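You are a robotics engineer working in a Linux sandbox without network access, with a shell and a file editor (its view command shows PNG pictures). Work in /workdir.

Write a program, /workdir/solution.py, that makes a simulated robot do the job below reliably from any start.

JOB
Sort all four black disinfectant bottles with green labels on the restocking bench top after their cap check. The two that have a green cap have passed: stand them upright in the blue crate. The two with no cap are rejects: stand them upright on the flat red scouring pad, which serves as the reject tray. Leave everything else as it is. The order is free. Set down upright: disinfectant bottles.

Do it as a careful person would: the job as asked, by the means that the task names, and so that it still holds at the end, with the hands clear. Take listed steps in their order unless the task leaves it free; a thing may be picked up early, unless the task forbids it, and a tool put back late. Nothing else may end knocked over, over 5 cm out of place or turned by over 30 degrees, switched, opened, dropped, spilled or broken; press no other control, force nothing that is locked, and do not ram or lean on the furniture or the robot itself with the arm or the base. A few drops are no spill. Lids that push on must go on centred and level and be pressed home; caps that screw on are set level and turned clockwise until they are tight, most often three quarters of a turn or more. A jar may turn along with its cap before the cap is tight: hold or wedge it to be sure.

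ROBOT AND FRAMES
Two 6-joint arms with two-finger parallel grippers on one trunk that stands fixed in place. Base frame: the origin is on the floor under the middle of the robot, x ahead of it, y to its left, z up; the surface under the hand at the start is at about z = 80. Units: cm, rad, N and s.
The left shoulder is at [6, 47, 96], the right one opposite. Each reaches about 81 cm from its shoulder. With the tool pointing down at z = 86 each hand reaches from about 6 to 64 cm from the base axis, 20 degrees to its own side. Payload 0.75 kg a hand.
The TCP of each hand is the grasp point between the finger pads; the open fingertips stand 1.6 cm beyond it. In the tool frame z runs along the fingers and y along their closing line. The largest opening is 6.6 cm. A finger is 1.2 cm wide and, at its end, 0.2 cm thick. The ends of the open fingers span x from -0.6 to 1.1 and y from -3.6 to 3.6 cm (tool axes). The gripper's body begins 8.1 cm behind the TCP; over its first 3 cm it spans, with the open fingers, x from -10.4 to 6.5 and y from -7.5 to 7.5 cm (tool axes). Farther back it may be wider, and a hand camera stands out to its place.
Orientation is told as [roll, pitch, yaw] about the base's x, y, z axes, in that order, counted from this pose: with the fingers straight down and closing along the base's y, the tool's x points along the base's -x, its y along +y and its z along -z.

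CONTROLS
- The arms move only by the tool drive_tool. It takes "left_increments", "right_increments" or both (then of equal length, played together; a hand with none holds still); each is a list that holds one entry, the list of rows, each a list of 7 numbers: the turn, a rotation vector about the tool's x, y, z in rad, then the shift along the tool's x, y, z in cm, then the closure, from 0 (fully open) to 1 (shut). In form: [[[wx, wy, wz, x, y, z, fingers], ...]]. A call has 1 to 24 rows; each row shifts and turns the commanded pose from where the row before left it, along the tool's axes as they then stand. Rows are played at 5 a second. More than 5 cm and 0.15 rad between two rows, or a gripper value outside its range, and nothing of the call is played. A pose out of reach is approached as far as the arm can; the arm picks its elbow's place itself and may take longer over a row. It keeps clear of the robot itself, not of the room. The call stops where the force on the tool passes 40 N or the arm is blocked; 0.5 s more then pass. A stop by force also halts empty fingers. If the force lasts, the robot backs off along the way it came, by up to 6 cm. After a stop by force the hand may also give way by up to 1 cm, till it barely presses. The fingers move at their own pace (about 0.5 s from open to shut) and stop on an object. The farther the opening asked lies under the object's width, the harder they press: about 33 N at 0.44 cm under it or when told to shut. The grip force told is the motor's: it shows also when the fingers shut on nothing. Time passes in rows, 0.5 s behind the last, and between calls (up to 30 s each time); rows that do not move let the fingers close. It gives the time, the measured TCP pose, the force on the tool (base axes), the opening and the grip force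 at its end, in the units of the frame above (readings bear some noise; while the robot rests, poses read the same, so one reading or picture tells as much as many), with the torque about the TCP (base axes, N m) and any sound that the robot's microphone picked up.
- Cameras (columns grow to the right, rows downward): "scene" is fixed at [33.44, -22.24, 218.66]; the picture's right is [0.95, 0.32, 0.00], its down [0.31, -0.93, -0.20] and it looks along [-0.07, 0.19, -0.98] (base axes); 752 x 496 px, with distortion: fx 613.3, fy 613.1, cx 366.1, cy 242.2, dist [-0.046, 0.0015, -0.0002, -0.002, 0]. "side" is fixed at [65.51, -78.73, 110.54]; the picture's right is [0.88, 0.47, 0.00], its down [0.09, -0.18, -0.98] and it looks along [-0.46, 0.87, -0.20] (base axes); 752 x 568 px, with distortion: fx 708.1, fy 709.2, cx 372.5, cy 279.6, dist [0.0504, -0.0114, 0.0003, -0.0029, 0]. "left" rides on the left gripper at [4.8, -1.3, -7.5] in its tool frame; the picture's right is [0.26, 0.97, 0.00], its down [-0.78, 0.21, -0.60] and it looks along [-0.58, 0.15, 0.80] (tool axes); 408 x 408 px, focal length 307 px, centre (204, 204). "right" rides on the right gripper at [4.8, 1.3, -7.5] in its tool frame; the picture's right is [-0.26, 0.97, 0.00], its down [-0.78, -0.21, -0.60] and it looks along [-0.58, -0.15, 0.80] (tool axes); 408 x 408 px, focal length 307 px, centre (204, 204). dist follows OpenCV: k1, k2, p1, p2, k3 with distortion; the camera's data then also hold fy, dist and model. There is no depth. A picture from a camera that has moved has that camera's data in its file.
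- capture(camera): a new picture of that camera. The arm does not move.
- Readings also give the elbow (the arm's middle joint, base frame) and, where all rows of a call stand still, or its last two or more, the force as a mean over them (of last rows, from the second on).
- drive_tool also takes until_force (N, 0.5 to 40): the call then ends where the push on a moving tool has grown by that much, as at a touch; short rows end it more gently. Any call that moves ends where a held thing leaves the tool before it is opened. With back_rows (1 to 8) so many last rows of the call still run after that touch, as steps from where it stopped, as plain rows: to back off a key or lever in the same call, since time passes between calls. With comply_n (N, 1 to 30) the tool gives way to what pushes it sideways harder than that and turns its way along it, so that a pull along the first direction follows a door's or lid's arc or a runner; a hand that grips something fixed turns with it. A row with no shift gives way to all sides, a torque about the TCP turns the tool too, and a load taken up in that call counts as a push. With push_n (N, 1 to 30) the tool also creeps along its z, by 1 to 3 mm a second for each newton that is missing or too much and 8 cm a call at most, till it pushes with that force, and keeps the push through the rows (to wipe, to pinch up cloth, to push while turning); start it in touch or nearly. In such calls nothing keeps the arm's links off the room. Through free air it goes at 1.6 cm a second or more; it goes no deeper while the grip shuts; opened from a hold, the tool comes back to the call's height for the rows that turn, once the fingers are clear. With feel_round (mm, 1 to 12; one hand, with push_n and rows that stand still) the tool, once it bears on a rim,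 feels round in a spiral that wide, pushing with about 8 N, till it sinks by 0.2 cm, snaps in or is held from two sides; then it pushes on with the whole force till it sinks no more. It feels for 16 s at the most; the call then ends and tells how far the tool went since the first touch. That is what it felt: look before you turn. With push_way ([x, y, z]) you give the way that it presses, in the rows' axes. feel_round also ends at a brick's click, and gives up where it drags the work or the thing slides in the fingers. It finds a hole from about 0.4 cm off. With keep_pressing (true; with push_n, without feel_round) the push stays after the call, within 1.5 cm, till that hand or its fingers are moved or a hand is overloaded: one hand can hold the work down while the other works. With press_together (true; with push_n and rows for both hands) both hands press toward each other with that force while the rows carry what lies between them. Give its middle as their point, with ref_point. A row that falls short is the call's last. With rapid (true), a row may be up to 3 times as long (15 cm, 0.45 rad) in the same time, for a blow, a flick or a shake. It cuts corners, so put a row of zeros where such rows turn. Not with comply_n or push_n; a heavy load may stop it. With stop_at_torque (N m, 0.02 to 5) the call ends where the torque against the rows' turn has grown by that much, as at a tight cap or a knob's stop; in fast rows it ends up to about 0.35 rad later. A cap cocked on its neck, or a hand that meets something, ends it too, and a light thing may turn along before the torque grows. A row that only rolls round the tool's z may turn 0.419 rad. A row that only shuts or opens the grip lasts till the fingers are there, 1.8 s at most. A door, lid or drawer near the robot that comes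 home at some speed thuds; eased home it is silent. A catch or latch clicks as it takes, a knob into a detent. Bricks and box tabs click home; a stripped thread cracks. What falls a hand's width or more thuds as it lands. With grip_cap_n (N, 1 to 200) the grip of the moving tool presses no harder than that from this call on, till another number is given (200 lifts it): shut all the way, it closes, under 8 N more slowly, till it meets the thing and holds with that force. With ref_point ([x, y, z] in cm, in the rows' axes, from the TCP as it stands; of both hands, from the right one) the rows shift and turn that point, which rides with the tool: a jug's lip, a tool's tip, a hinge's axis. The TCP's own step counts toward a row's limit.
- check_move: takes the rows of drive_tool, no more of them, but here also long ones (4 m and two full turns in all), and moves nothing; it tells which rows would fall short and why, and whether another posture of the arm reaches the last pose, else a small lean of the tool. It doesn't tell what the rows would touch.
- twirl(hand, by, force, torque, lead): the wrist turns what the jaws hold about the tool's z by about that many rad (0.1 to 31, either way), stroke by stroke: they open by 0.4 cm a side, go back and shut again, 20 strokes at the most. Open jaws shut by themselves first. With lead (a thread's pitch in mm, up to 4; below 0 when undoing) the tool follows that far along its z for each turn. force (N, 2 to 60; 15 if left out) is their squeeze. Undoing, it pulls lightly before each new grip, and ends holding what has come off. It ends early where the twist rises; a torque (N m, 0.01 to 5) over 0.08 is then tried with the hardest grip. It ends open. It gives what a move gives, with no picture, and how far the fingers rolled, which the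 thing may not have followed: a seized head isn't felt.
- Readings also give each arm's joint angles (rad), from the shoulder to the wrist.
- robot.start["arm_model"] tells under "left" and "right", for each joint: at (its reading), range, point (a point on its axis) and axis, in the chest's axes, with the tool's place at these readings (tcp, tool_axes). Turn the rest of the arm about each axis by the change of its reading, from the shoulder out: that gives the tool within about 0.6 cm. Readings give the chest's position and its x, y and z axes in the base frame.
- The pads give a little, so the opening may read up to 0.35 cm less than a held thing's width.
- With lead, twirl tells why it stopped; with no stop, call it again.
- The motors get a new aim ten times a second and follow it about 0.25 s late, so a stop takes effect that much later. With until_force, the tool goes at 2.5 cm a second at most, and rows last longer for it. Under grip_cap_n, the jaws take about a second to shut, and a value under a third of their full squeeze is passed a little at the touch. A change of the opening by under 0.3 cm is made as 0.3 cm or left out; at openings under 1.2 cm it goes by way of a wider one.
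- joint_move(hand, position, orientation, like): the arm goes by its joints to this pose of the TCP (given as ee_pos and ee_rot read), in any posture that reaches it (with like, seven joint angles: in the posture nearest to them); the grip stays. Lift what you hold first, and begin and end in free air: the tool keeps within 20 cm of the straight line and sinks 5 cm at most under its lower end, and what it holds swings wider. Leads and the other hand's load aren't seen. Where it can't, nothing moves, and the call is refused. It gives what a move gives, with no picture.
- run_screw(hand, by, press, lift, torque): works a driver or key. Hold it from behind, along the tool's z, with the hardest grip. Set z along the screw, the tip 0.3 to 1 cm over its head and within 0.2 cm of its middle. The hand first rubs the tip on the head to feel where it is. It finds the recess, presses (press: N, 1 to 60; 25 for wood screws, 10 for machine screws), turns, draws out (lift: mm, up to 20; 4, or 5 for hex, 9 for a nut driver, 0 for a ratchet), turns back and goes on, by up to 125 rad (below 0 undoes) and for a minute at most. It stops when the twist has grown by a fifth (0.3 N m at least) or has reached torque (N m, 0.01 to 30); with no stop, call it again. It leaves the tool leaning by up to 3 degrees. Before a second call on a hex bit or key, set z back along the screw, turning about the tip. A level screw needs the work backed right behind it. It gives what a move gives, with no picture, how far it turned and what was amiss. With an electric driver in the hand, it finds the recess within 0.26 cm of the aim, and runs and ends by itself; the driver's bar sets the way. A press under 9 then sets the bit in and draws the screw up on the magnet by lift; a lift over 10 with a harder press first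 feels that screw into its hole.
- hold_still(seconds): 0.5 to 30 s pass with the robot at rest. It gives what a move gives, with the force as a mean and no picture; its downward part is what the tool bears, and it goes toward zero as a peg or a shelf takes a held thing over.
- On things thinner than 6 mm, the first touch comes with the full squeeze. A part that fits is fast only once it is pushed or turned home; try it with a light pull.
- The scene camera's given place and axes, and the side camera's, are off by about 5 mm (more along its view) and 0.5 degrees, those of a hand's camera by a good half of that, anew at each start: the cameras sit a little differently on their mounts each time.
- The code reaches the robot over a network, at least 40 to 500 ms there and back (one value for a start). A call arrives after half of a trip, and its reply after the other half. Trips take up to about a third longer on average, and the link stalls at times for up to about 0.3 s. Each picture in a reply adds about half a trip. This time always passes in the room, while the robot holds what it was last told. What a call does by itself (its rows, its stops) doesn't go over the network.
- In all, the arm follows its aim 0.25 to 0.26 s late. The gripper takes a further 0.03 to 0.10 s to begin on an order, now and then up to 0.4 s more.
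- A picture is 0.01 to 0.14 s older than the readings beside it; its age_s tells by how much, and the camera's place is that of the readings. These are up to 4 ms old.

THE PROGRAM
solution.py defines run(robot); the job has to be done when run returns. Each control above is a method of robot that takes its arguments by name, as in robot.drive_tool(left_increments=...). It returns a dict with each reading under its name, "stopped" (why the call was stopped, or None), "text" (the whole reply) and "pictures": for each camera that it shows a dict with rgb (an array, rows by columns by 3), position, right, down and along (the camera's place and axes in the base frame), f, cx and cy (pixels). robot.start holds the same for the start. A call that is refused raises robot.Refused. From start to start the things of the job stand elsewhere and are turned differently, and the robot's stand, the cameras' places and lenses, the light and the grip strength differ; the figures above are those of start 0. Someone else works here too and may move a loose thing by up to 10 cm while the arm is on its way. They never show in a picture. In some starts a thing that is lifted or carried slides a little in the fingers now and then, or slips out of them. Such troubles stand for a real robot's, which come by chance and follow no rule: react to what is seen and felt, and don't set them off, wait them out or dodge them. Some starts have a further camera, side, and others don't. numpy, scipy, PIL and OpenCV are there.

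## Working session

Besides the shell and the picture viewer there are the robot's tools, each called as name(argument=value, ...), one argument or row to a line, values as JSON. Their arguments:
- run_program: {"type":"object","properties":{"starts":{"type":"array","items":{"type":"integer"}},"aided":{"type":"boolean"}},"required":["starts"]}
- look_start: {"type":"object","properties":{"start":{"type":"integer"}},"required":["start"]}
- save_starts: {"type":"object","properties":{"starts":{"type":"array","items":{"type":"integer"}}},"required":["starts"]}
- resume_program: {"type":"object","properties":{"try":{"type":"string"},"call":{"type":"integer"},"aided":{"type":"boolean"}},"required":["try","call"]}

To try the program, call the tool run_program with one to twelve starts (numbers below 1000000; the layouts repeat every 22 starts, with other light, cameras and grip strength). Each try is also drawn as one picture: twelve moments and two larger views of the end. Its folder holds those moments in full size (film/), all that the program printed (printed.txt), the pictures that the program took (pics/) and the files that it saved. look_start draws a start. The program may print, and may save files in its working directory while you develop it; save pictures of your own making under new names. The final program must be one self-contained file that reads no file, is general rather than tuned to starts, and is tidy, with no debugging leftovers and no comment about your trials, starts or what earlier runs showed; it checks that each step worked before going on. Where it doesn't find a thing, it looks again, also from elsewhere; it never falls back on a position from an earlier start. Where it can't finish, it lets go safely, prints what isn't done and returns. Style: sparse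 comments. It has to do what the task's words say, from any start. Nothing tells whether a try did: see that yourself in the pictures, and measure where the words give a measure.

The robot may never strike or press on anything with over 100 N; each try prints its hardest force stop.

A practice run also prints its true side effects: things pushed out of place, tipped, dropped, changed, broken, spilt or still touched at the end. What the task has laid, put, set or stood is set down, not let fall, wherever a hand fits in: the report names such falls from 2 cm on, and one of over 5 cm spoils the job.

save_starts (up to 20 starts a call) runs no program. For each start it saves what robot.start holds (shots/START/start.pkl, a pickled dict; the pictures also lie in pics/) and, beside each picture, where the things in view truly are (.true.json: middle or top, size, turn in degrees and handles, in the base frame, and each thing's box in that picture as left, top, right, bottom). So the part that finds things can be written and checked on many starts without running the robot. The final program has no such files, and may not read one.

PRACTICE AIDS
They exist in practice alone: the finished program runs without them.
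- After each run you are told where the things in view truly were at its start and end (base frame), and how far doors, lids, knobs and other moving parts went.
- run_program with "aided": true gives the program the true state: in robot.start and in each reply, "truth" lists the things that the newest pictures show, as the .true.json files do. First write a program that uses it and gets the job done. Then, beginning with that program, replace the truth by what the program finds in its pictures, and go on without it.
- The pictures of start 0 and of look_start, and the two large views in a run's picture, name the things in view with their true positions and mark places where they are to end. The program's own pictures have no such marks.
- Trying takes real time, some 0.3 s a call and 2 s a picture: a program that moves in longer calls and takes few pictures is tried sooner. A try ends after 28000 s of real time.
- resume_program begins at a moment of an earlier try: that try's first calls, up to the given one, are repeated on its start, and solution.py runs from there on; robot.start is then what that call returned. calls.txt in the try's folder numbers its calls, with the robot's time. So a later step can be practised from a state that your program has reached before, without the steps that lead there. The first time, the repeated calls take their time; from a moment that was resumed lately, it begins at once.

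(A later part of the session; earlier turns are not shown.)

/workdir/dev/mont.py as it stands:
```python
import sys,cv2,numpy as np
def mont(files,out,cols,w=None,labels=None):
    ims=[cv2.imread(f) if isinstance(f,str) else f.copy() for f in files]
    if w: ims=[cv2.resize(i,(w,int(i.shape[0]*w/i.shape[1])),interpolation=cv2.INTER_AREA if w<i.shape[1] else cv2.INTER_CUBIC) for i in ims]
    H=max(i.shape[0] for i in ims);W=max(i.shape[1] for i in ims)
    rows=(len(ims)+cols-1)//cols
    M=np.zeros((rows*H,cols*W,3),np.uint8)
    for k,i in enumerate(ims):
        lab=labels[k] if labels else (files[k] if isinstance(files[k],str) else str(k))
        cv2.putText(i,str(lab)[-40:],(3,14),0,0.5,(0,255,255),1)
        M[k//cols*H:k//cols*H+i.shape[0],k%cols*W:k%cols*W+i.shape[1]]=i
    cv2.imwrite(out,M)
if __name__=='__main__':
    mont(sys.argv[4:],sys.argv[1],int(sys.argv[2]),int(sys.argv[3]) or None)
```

View /workdir/dev/m1.png

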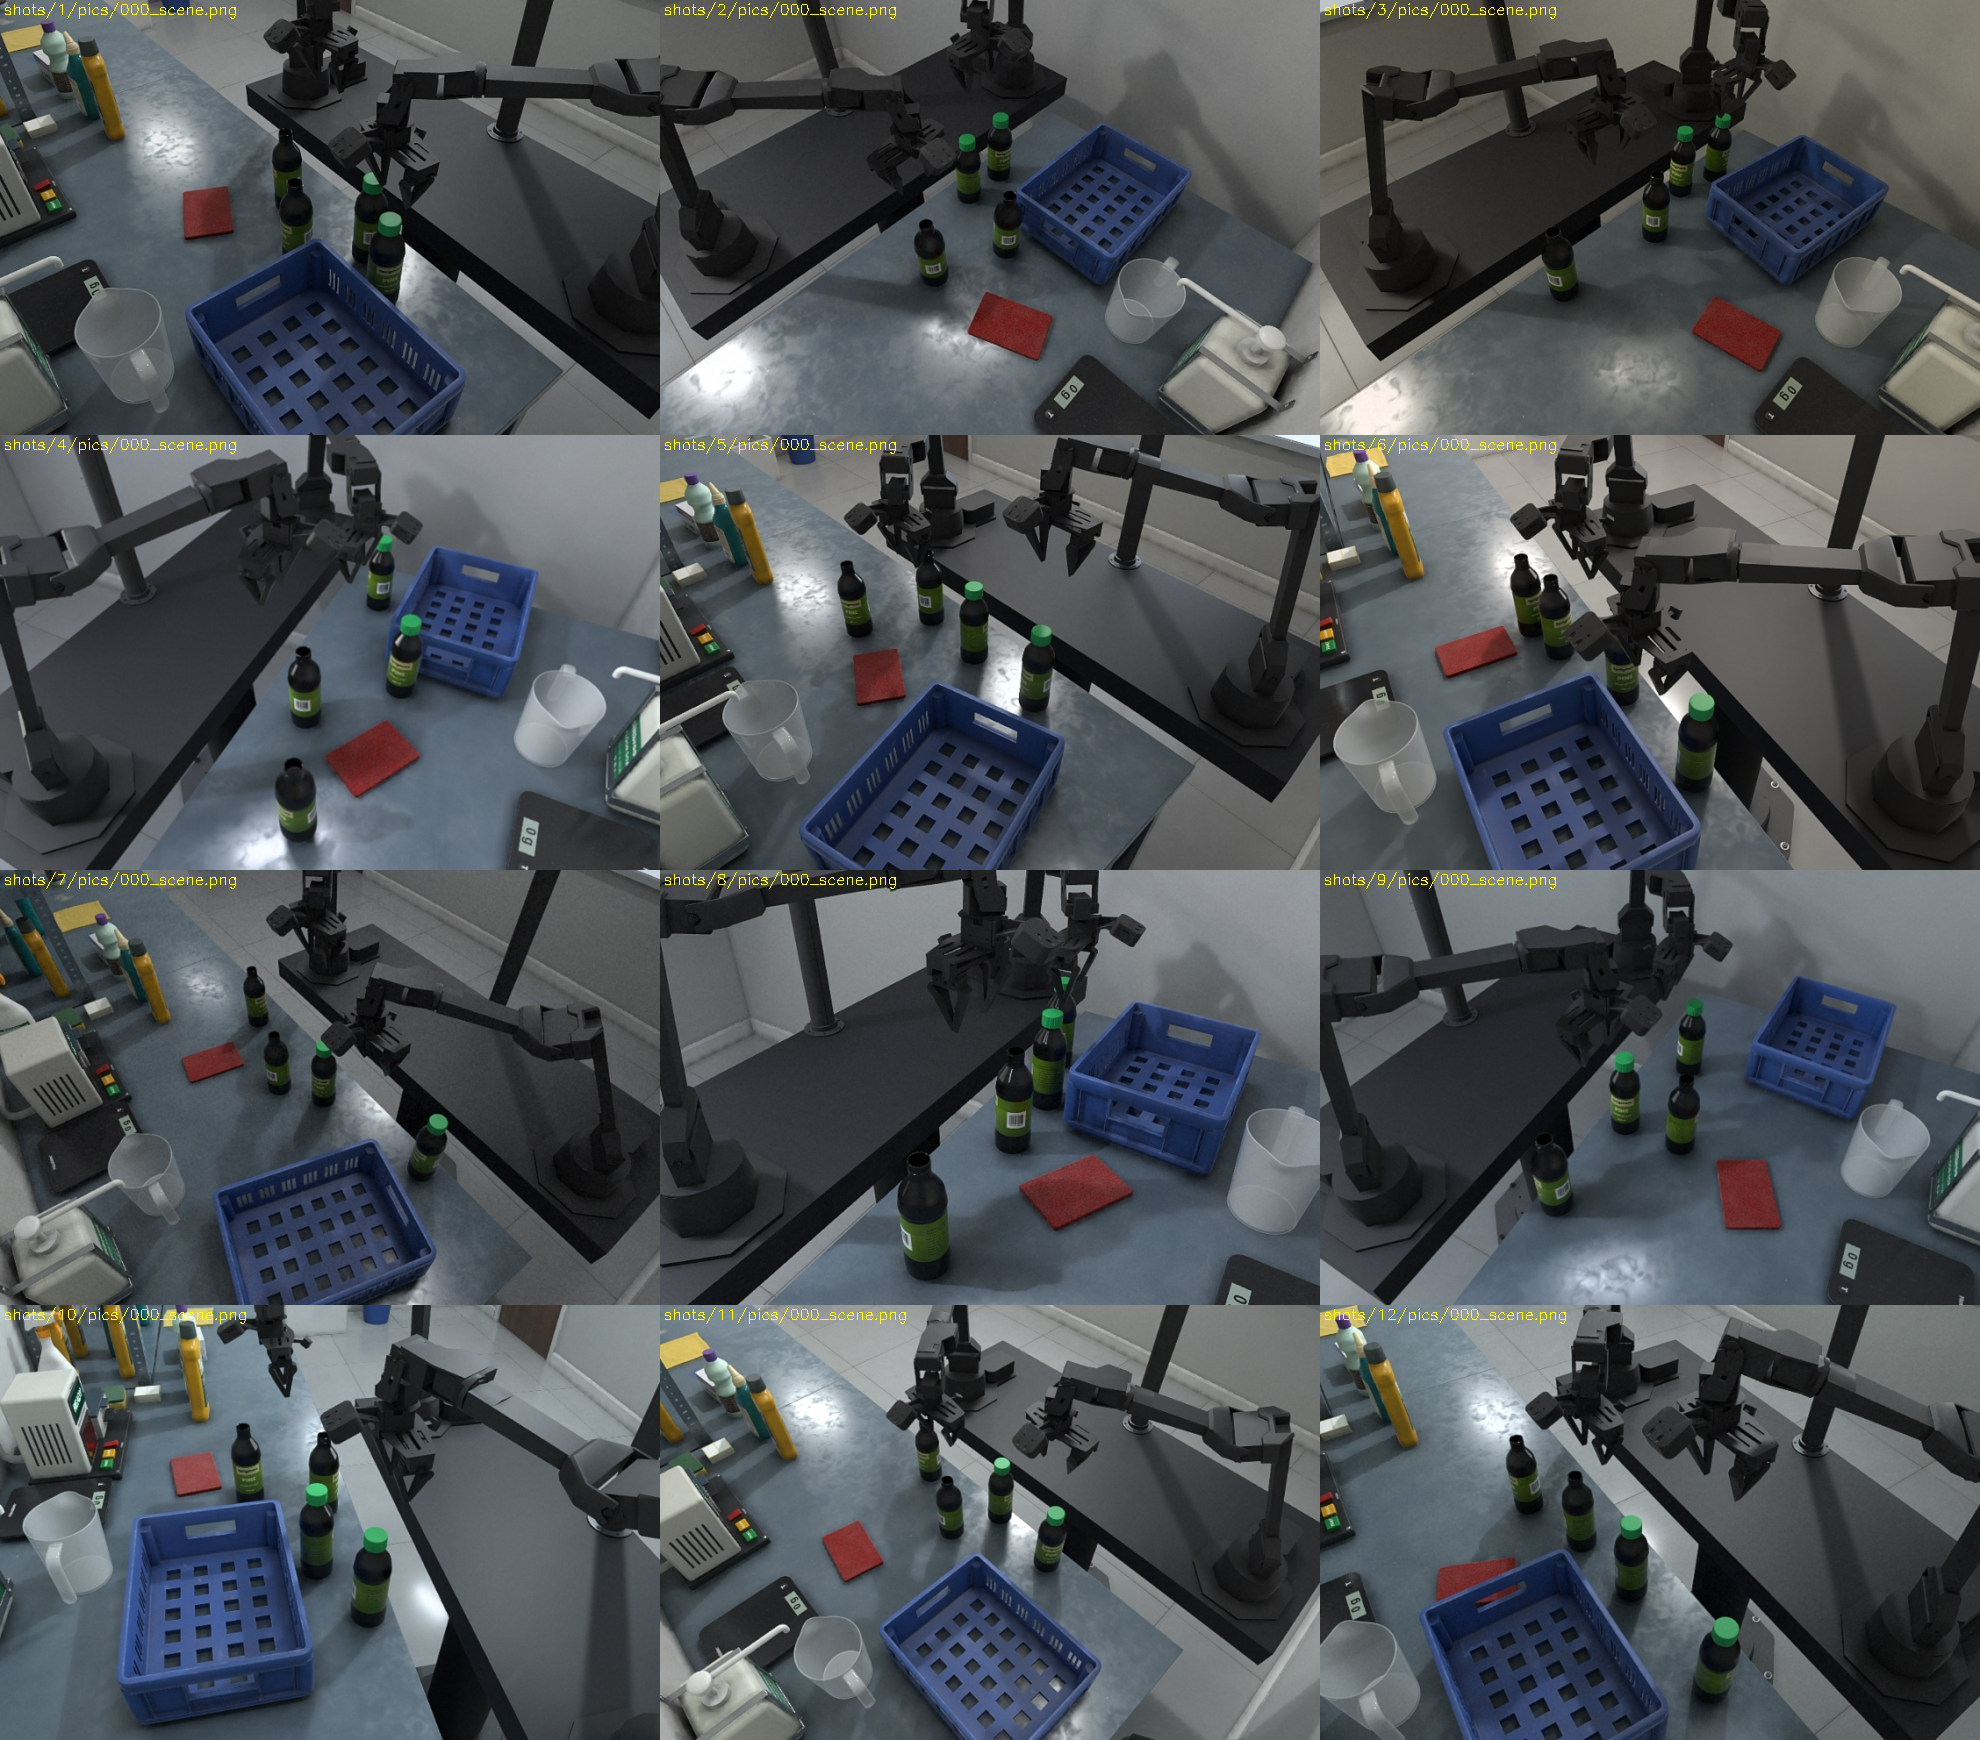

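View /workdir/dev/m2.png

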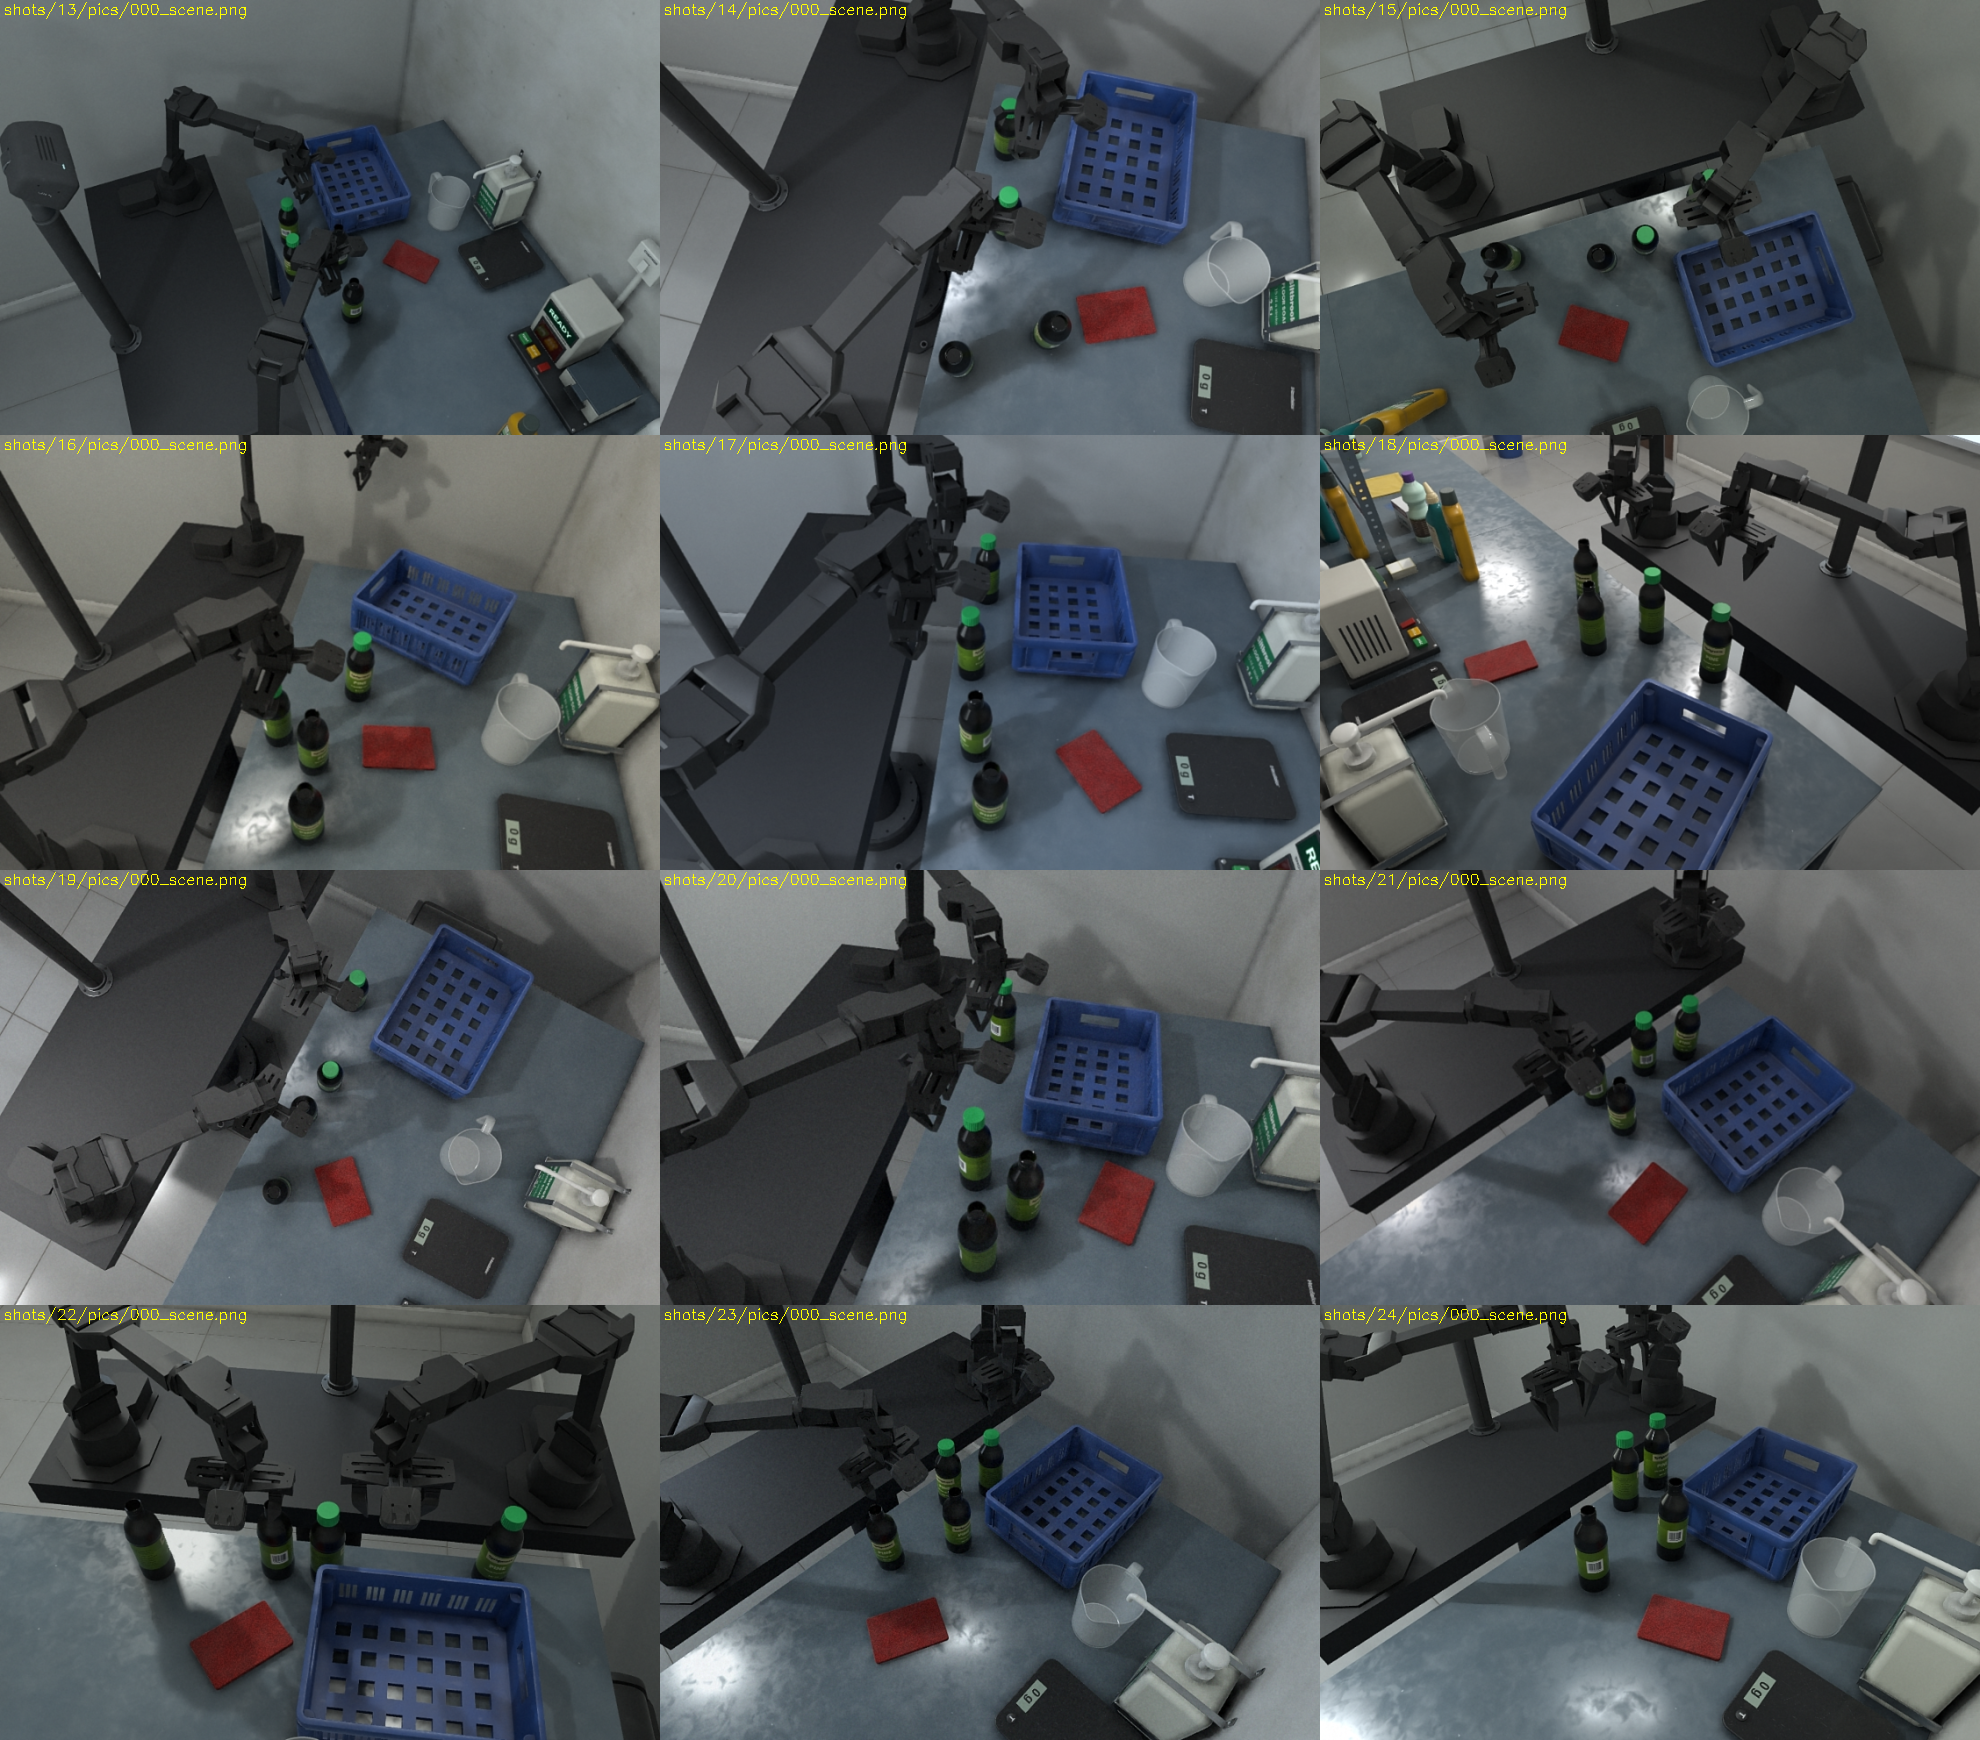

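```bash
cd /workdir; python3 dev/mont.py dev/m1.png 3 600 shots/{1,2,3,4,5,6,7,8,9}/pics/000_side.png
python3 dev/mont.py dev/m2.png 4 408 shots/{1,2,4,6,10,13}/pics/000_{left,right}.png; python3 - <<'E'
import pickle
for s in range(40):
    d=pickle.load(open(f'shots/{s}/start.pkl','rb'))
    print(s,d['left_ee_pos'],d['left_ee_rot'],d['right_ee_pos'],d['right_ee_rot'],d['pictures'].get('side',{}).get('position'),d['pictures']['left']['f'],d['pictures']['left']['rgb'].shape)
E
```

```text
0 [36.11, 21.08, 101.13] [0.007, 0.009, -0.002] [33.98, -9.91, 101.0] [-0.01, 0.005, 0.0] [ 65.51 -78.73 110.54] 307.2 (408, 408, 3)
1 [32.52, 13.94, 101.12] [0.008, 0.007, -0.002] [26.4, -11.98, 107.55] [-0.011, 0.005, 0.001] [ 45.46   9.92 186.88] 307.2 (408, 408, 3)
2 [26.52, 11.83, 109.21] [0.011, 0.005, -0.003] [32.83, -13.27, 101.11] [-0.008, 0.009, 0.0] [ 52.48 -24.29 219.59] 307.2 (408, 408, 3)
3 [35.34, 22.34, 105.98] [0.005, 0.011, -0.001] [27.9, -7.74, 105.6] [-0.01, 0.007, 0.002] [ 37.52 -19.11 187.52] 307.2 (408, 408, 3)
4 [33.96, 9.95, 100.99] [0.009, 0.009, 0.0] [26.99, -10.6, 108.34] [-0.009, 0.007, 0.002] [ 38.51 -25.36 217.71] 307.2 (408, 408, 3)
5 [26.41, 11.94, 109.03] [0.009, 0.007, -0.003] [37.66, -18.18, 101.08] [-0.005, 0.008, 0.0] [ 19.31 -22.41 216.43] 307.2 (408, 408, 3)
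6 [37.49, 18.59, 101.11] [0.007, 0.009, -0.002] [33.19, -12.26, 101.06] [-0.009, 0.009, 0.003] [ 28.89 -17.61 220.74] 307.2 (408, 408, 3)
7 [34.73, 7.03, 103.09] [0.012, 0.009, -0.002] [30.2, -18.54, 111.81] [-0.009, 0.007, 0.002] [ 50.98 -24.47 187.93] 307.2 (408, 408, 3)
8 [32.8, 13.36, 101.05] [0.01, 0.009, -0.002] [31.13, -16.92, 108.29] [-0.008, 0.007, 0.0] [ 27.38 -12.55 182.87] 307.2 (408, 408, 3)
9 [32.63, 13.73, 101.08] [0.01, 0.007, -0.004] [32.03, -15.15, 104.3] [-0.009, 0.005, 0.0] [ 53.39 -12.95 191.65] 307.2 (408, 408, 3)
10 [28.6, 5.11, 104.52] [0.012, 0.005, -0.002] [40.93, -32.06, 103.59] [-0.005, 0.009, 0.002] [ 39.67 -17.93 190.14] 307.2 (408, 408, 3)
11 [28.23, 6.61, 106.63] [0.011, 0.007, -0.002] [36.71, -20.0, 101.07] [-0.007, 0.009, 0.002] [ 37.47 -15.84 225.14] 307.2 (408, 408, 3)
12 [29.31, 19.86, 113.55] [0.007, 0.009, -0.002] [34.29, -8.78, 100.97] [-0.011, 0.007, 0.002] [ 47.49 -17.97 179.29] 307.2 (408, 408, 3)
13 [37.78, 17.91, 101.1] [0.007, 0.009, -0.001] [32.78, -13.44, 101.06] [-0.011, 0.005, 0.0] [ 42.5  -23.73 181.4 ] 307.2 (408, 408, 3)
14 [33.48, 11.59, 105.21] [0.009, 0.008, 0.0] [27.48, -9.19, 107.25] [-0.011, 0.005, 0.002] [ 17.89 -82.94 111.82] 307.2 (408, 408, 3)
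15 [34.5, 8.09, 104.25] [0.01, 0.007, -0.002] [40.79, -33.45, 107.46] [-0.004, 0.007, 0.002] [  26.24 -163.98  125.62] 307.2 (408, 408, 3)
16 [34.63, 69.22, 99.54] [-0.021, 0.03, 0.0] [31.63, -15.97, 104.86] [-0.007, 0.005, 0.002] [ 44.47  -4.96 228.09] 307.2 (408, 408, 3)
17 [27.09, 10.42, 107.69] [0.01, 0.005, -0.002] [26.19, -12.5, 109.87] [-0.011, 0.005, 0.0] [ 32.7  -30.25 218.46] 307.2 (408, 408, 3)
18 [28.74, 4.09, 105.76] [0.012, 0.007, -0.002] [35.6, -22.0, 105.86] [-0.007, 0.009, 0.0] [ 42.93 -27.08 187.99] 307.2 (408, 408, 3)
19 [31.78, 15.79, 106.53] [0.009, 0.005, -0.002] [34.31, -8.6, 101.01] [-0.01, 0.007, 0.0] [-100.4  -148.18  128.6 ] 307.2 (408, 408, 3)
20 [32.92, 13.13, 101.09] [0.01, 0.007, -0.002] [32.21, -14.77, 103.17] [-0.007, 0.007, 0.002] [ 49.51 -15.33 220.06] 307.2 (408, 408, 3)
21 [29.1, 20.28, 111.72] [0.009, 0.007, -0.002] [32.78, -13.43, 101.08] [-0.01, 0.007, 0.002] [ 19.13  -3.93 182.6 ] 307.2 (408, 408, 3)
22 [33.22, 12.16, 104.2] [0.009, 0.007, 0.0] [33.92, -10.09, 101.06] [-0.008, 0.005, 0.0] [ 33.8  -29.24 180.46] 307.2 (408, 408, 3)
23 [36.31, 20.76, 105.42] [0.007, 0.009, -0.002] [34.16, -9.33, 100.99] [-0.01, 0.007, 0.002] [ 15.66  -8.89 183.97] 307.2 (408, 408, 3)
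24 [26.25, 12.35, 109.01] [0.012, 0.005, -0.002] [27.74, -8.54, 107.58] [-0.009, 0.005, 0.0] [ 37.62 -13.54 222.95] 307.2 (408, 408, 3)
25 [37.16, 19.09, 101.14] [0.006, 0.009, -0.002] [33.81, -10.42, 103.92] [-0.01, 0.009, 0.002] None 307.2 (408, 408, 3)
26 [34.12, 9.45, 100.98] [0.01, 0.011, -0.002] [31.43, -16.34, 106.12] [-0.009, 0.005, 0.0] [ 46.65 -14.43 219.18] 307.2 (408, 408, 3)
27 [34.41, 8.35, 101.0] [0.01, 0.009, -0.002] [30.78, -17.58, 107.06] [-0.005, 0.007, 0.002] [ 57.5  -34.31 215.03] 307.2 (408, 408, 3)
28 [32.22, 14.69, 101.08] [0.011, 0.007, -0.002] [31.8, -15.54, 105.24] [-0.011, 0.007, 0.002] [ 39.56  -7.36 222.29] 307.2 (408, 408, 3)
29 [27.33, 9.72, 106.02] [0.01, 0.005, -0.002] [30.57, -17.99, 111.32] [-0.009, 0.007, 0.0] [ 27.62 -27.97 222.38] 307.2 (408, 408, 3)
30 [33.64, 11.16, 104.9] [0.012, 0.009, -0.002] [30.11, -18.68, 110.89] [-0.009, 0.005, 0.0] [ 41.07 -44.59 211.15] 307.2 (408, 408, 3)
31 [27.98, 7.7, 108.29] [0.012, 0.005, -0.002] [36.44, -20.5, 101.15] [-0.009, 0.007, 0.002] [ 39.53 -23.31 225.87] 307.2 (408, 408, 3)
32 [34.36, 8.75, 104.0] [0.012, 0.007, -0.002] [34.8, -23.33, 108.8] [-0.008, 0.005, 0.0] None 307.2 (408, 408, 3)
33 [33.2, 12.26, 101.07] [0.009, 0.007, 0.0] [30.12, -18.72, 109.91] [-0.009, 0.007, 0.002] [ 42.4  -32.87 184.57] 307.2 (408, 408, 3)
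34 [32.49, 14.02, 104.14] [0.01, 0.01, -0.002] [27.82, -8.13, 104.91] [-0.013, 0.005, 0.0] [ 37.43 -11.85 216.57] 307.2 (408, 408, 3)
35 [31.38, 16.42, 105.2] [0.009, 0.007, -0.002] [27.09, -10.47, 108.3] [-0.011, 0.002, 0.0] [ 49.04 -21.45 218.91] 307.2 (408, 408, 3)
36 [33.01, 12.77, 103.87] [0.009, 0.009, -0.002] [31.53, -16.09, 106.43] [-0.009, 0.007, 0.0] [  11.97 -207.28  128.75] 307.2 (408, 408, 3)
37 [28.28, 6.59, 107.01] [0.01, 0.005, 0.0] [33.84, -24.53, 109.22] [-0.005, 0.008, 0.002] [ 50.77 -14.66 218.27] 307.2 (408, 408, 3)
38 [34.31, 8.8, 103.09] [0.01, 0.009, -0.002] [26.58, -11.58, 108.56] [-0.011, 0.006, 0.0] [ 47.58  -9.29 219.65] 307.2 (408, 408, 3)
39 [32.4, 14.39, 106.47] [0.01, 0.007, -0.002] [33.52, -11.32, 101.05] [-0.011, 0.007, 0.0] [ 72.63 -31.29 213.09] 307.2 (408, 408, 3)
```

View /workdir/dev/m1.png

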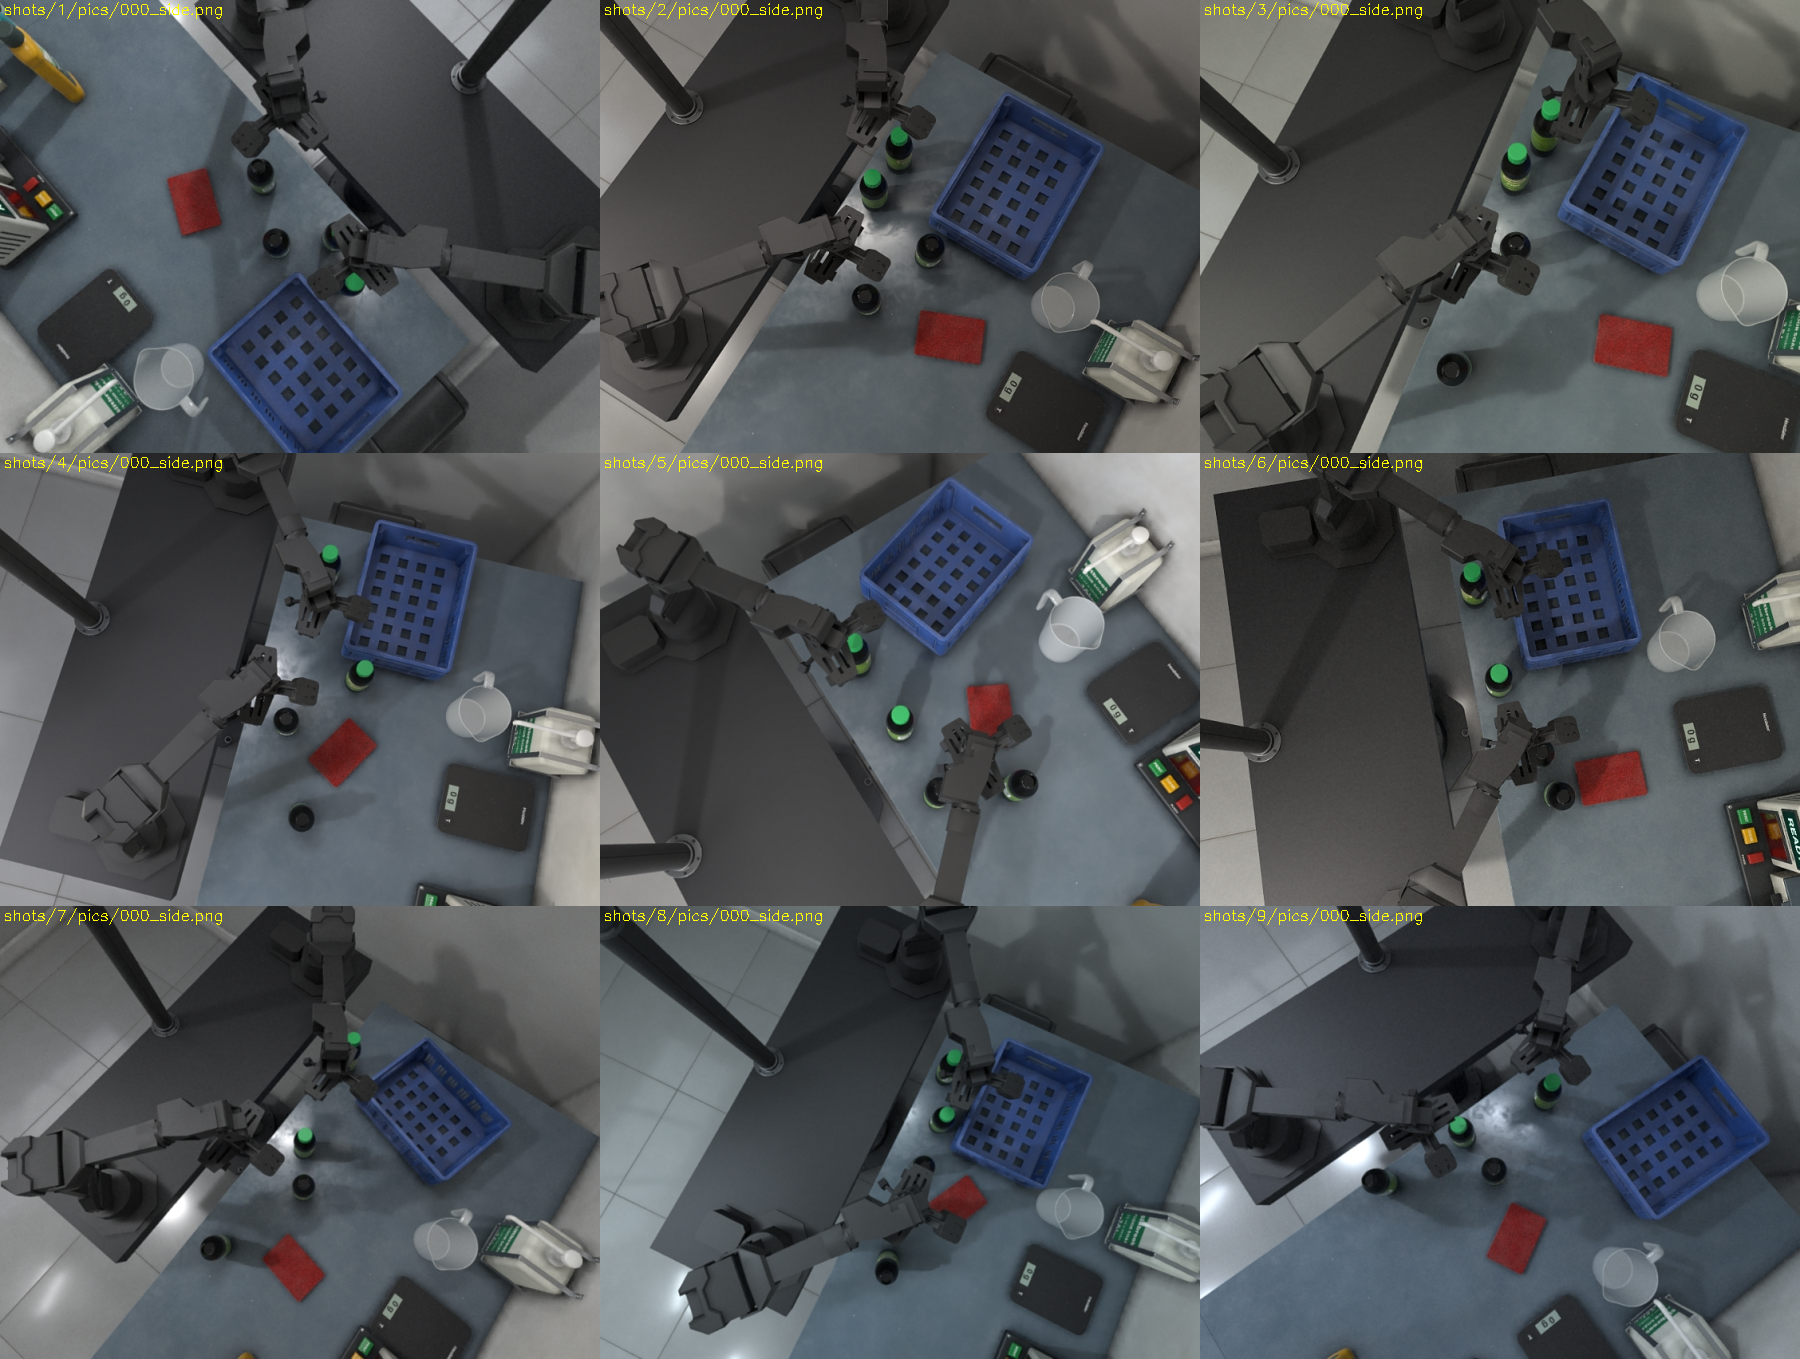

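View /workdir/dev/m2.png

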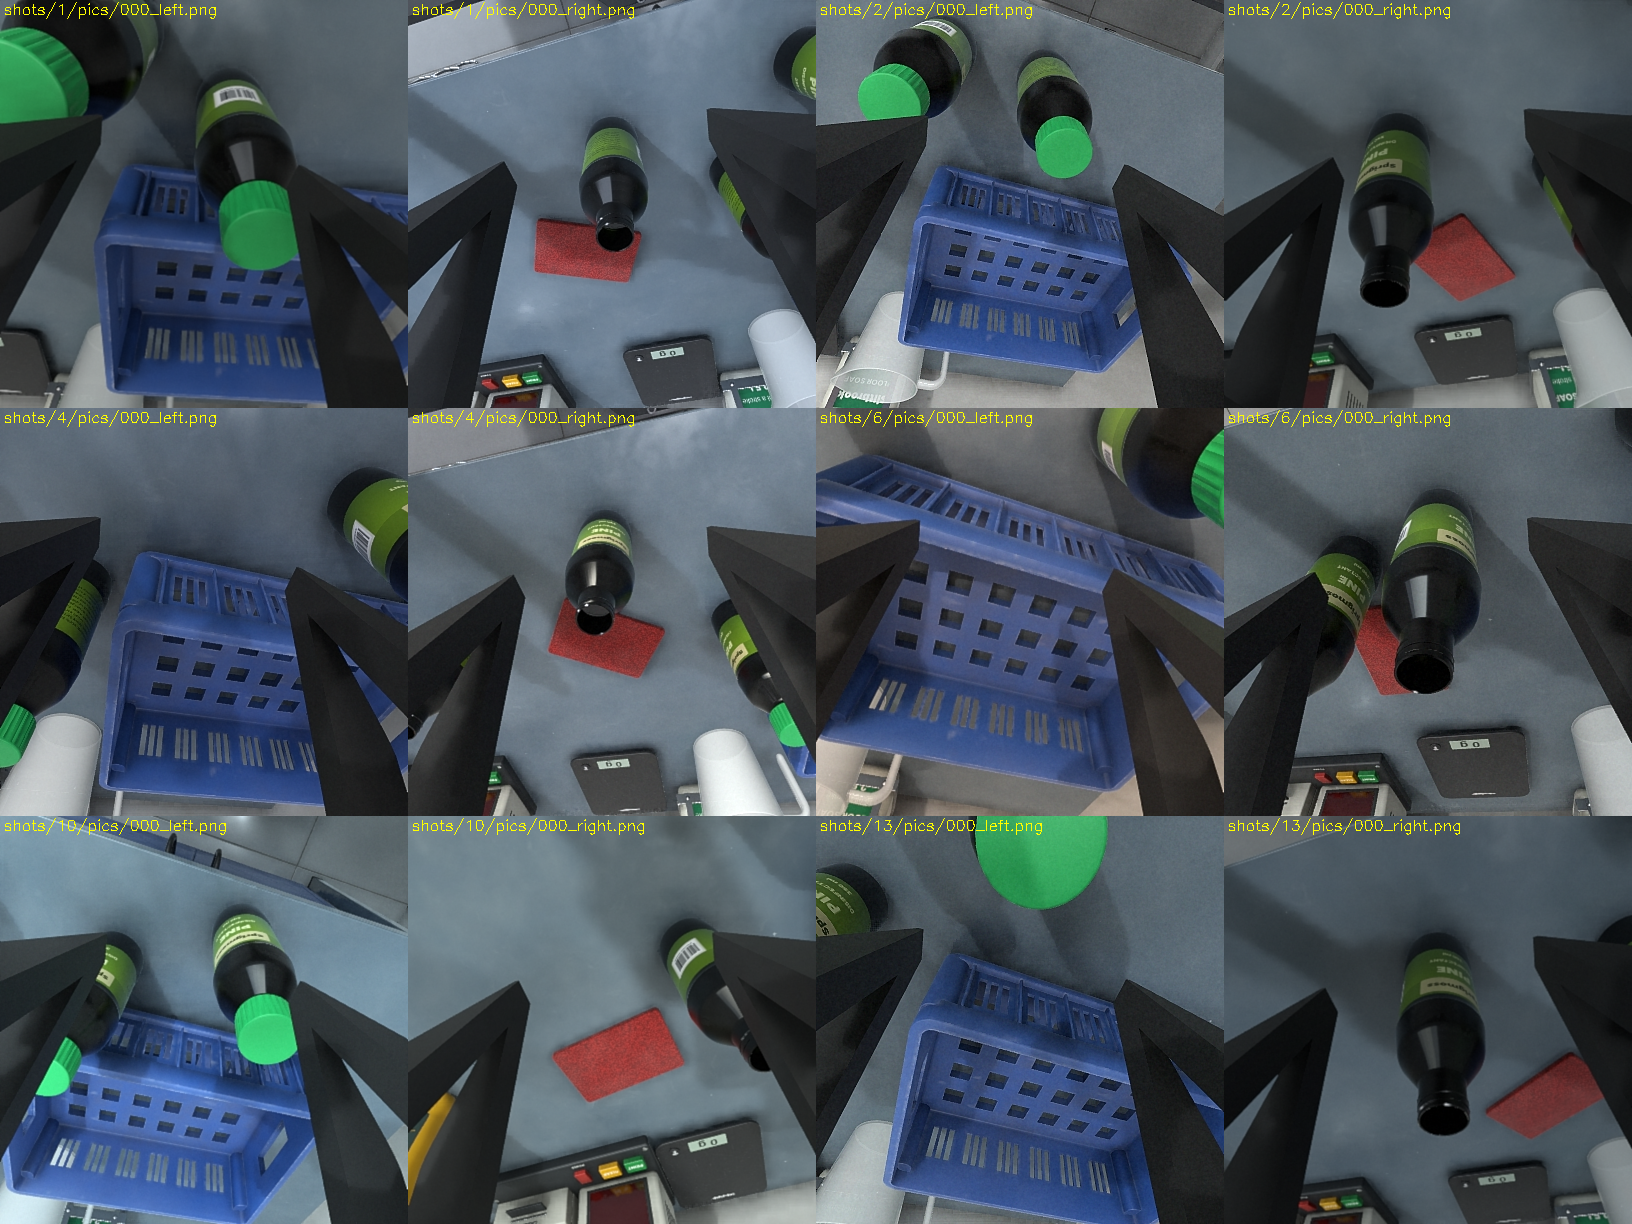

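```bash
cd /workdir; python3 - <<'E'
import cv2,numpy as np
a=cv2.imread('shots/14/pics/000_side.png'); b=cv2.imread('shots/15/pics/000_side.png');c=cv2.imread('shots/19/pics/000_side.png');d=cv2.imread('shots/36/pics/000_side.png')
g=lambda i:(255*(i/255.)**0.6).astype(np.uint8)
cv2.imwrite('dev/m1.png',np.vstack([np.hstack([g(a),g(b)]),np.hstack([g(c),g(d)])]))
E
```

```text
(no output)
```

View /workdir/dev/m1.png

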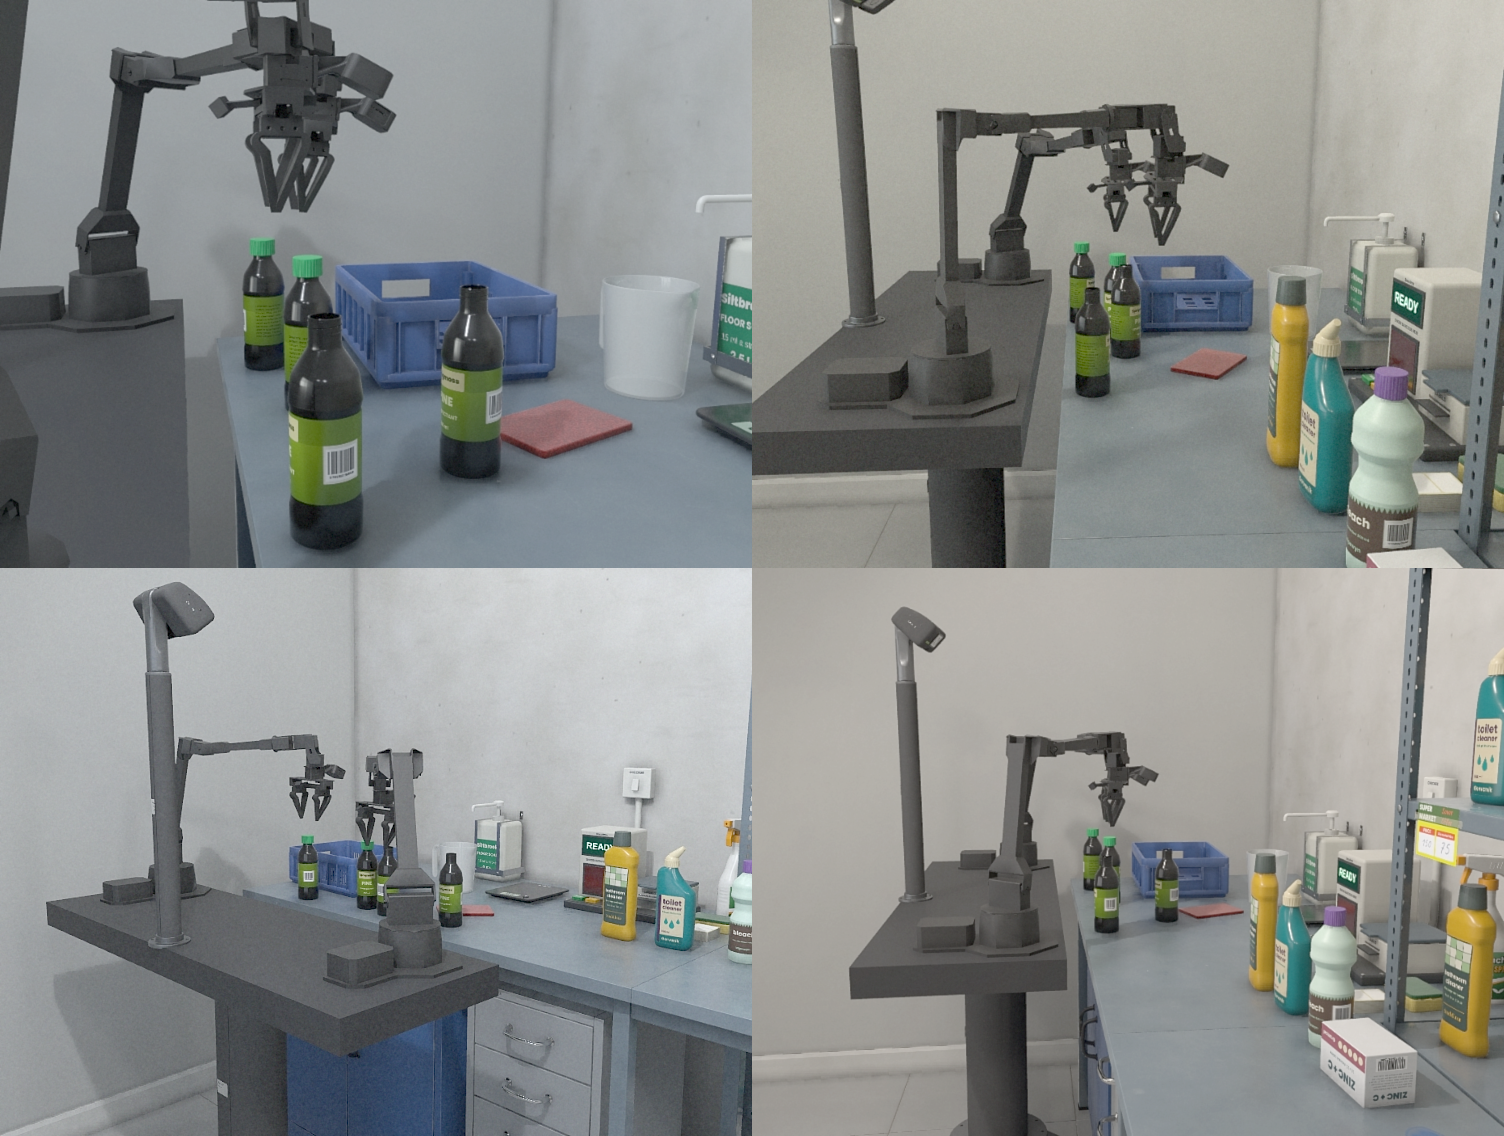

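```bash
cd /workdir; cat > dev/common.py <<'E'
import pickle,json,glob,numpy as np,cv2
def load(s):
    d=pickle.load(open(f'/workdir/shots/{s}/start.pkl','rb'))
    return d
def truth(s):
    T={}
    for f in glob.glob(f'/workdir/shots/{s%22}/pics/*.true.json'):
        for t in json.load(open(f))['things']:
            T[(t['name'],tuple(t.get('centre',t.get('top'))))]=t
    caps=[np.array(k[1][:2]) for k in T if k[0]=='pine disinfectant cap']
    B=[(np.array(k[1][:2]),any(np.linalg.norm(c-k[1][:2])<1 for c in caps)) for k in T if k[0]=='pine disinfectant bottle']
    pad=[(*t['centre'][:2],np.radians(t['yaw'])) for k,t in T.items() if k[0]=='scouring pad'][0]
    crate=[(*t['top'][:2],np.radians(t['yaw'])) for k,t in T.items() if k[0]=='crate'][0]
    return dict(bottles=B,pad=np.array(pad),crate=np.array(crate))
def proj(c,P):
    d=np.asarray(P,float)-c['position']
    z=d@c['along'];x=d@c['right']/z;y=d@c['down']/z
    if 'dist' in c:
        k1,k2,p1,p2,k3=c['dist'];r2=x*x+y*y;g=1+r2*(k1+r2*(k2+r2*k3))
        x,y=x*g+2*p1*x*y+p2*(r2+2*x*x),y*g+p1*(r2+2*y*y)+2*p2*x*y
    return np.stack([c['f']*x+c['cx'],c.get('fy',c['f'])*y+c['cy']],-1)
E
python3 - <<'E'
import sys;sys.path.insert(0,'dev')
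from common import *
out=[]
for s,cam,xy in [(14,'side',(28.8,-26.5)),(14,'side',(45.3,-17.6)),(14,'side',(29.2,23.1)),(14,'side',(32.5,3.6))]:
    c=load(s)['pictures'][cam]
    v=np.array(xy)-c['position'][:2];v/=np.linalg.norm(v);u=np.array([v[1],-v[0],0])
    S=45
    a,b=np.meshgrid(np.arange(-5,5,1/S),np.arange(21,-2,-1/S))
    P=np.array([*xy,80])+a[...,None]*u+b[...,None]*np.array([0,0,1])
    uv=proj(c,P).astype(np.float32)
    im=cv2.remap(c['rgb'][...,::-1].copy(),uv[...,0],uv[...,1],cv2.INTER_CUBIC)
    im=(255*(im/255.)**0.55).astype(np.uint8)
    for k in range(-2,21):
        y=int((21-k)*S);im[y,::4]=(0,255,255);cv2.putText(im,str(k),(2,y-2),0,0.4,(0,255,255))
    for k in range(10): im[::4,k*S]=(0,255,255)
    out.append(im)
cv2.imwrite('dev/m1.png',np.hstack(out))
E
```

```text
Traceback (most recent call last):
  File "<stdin>", line 14, in <module>
IndexError: index 1035 is out of bounds for axis 0 with size 1035
```

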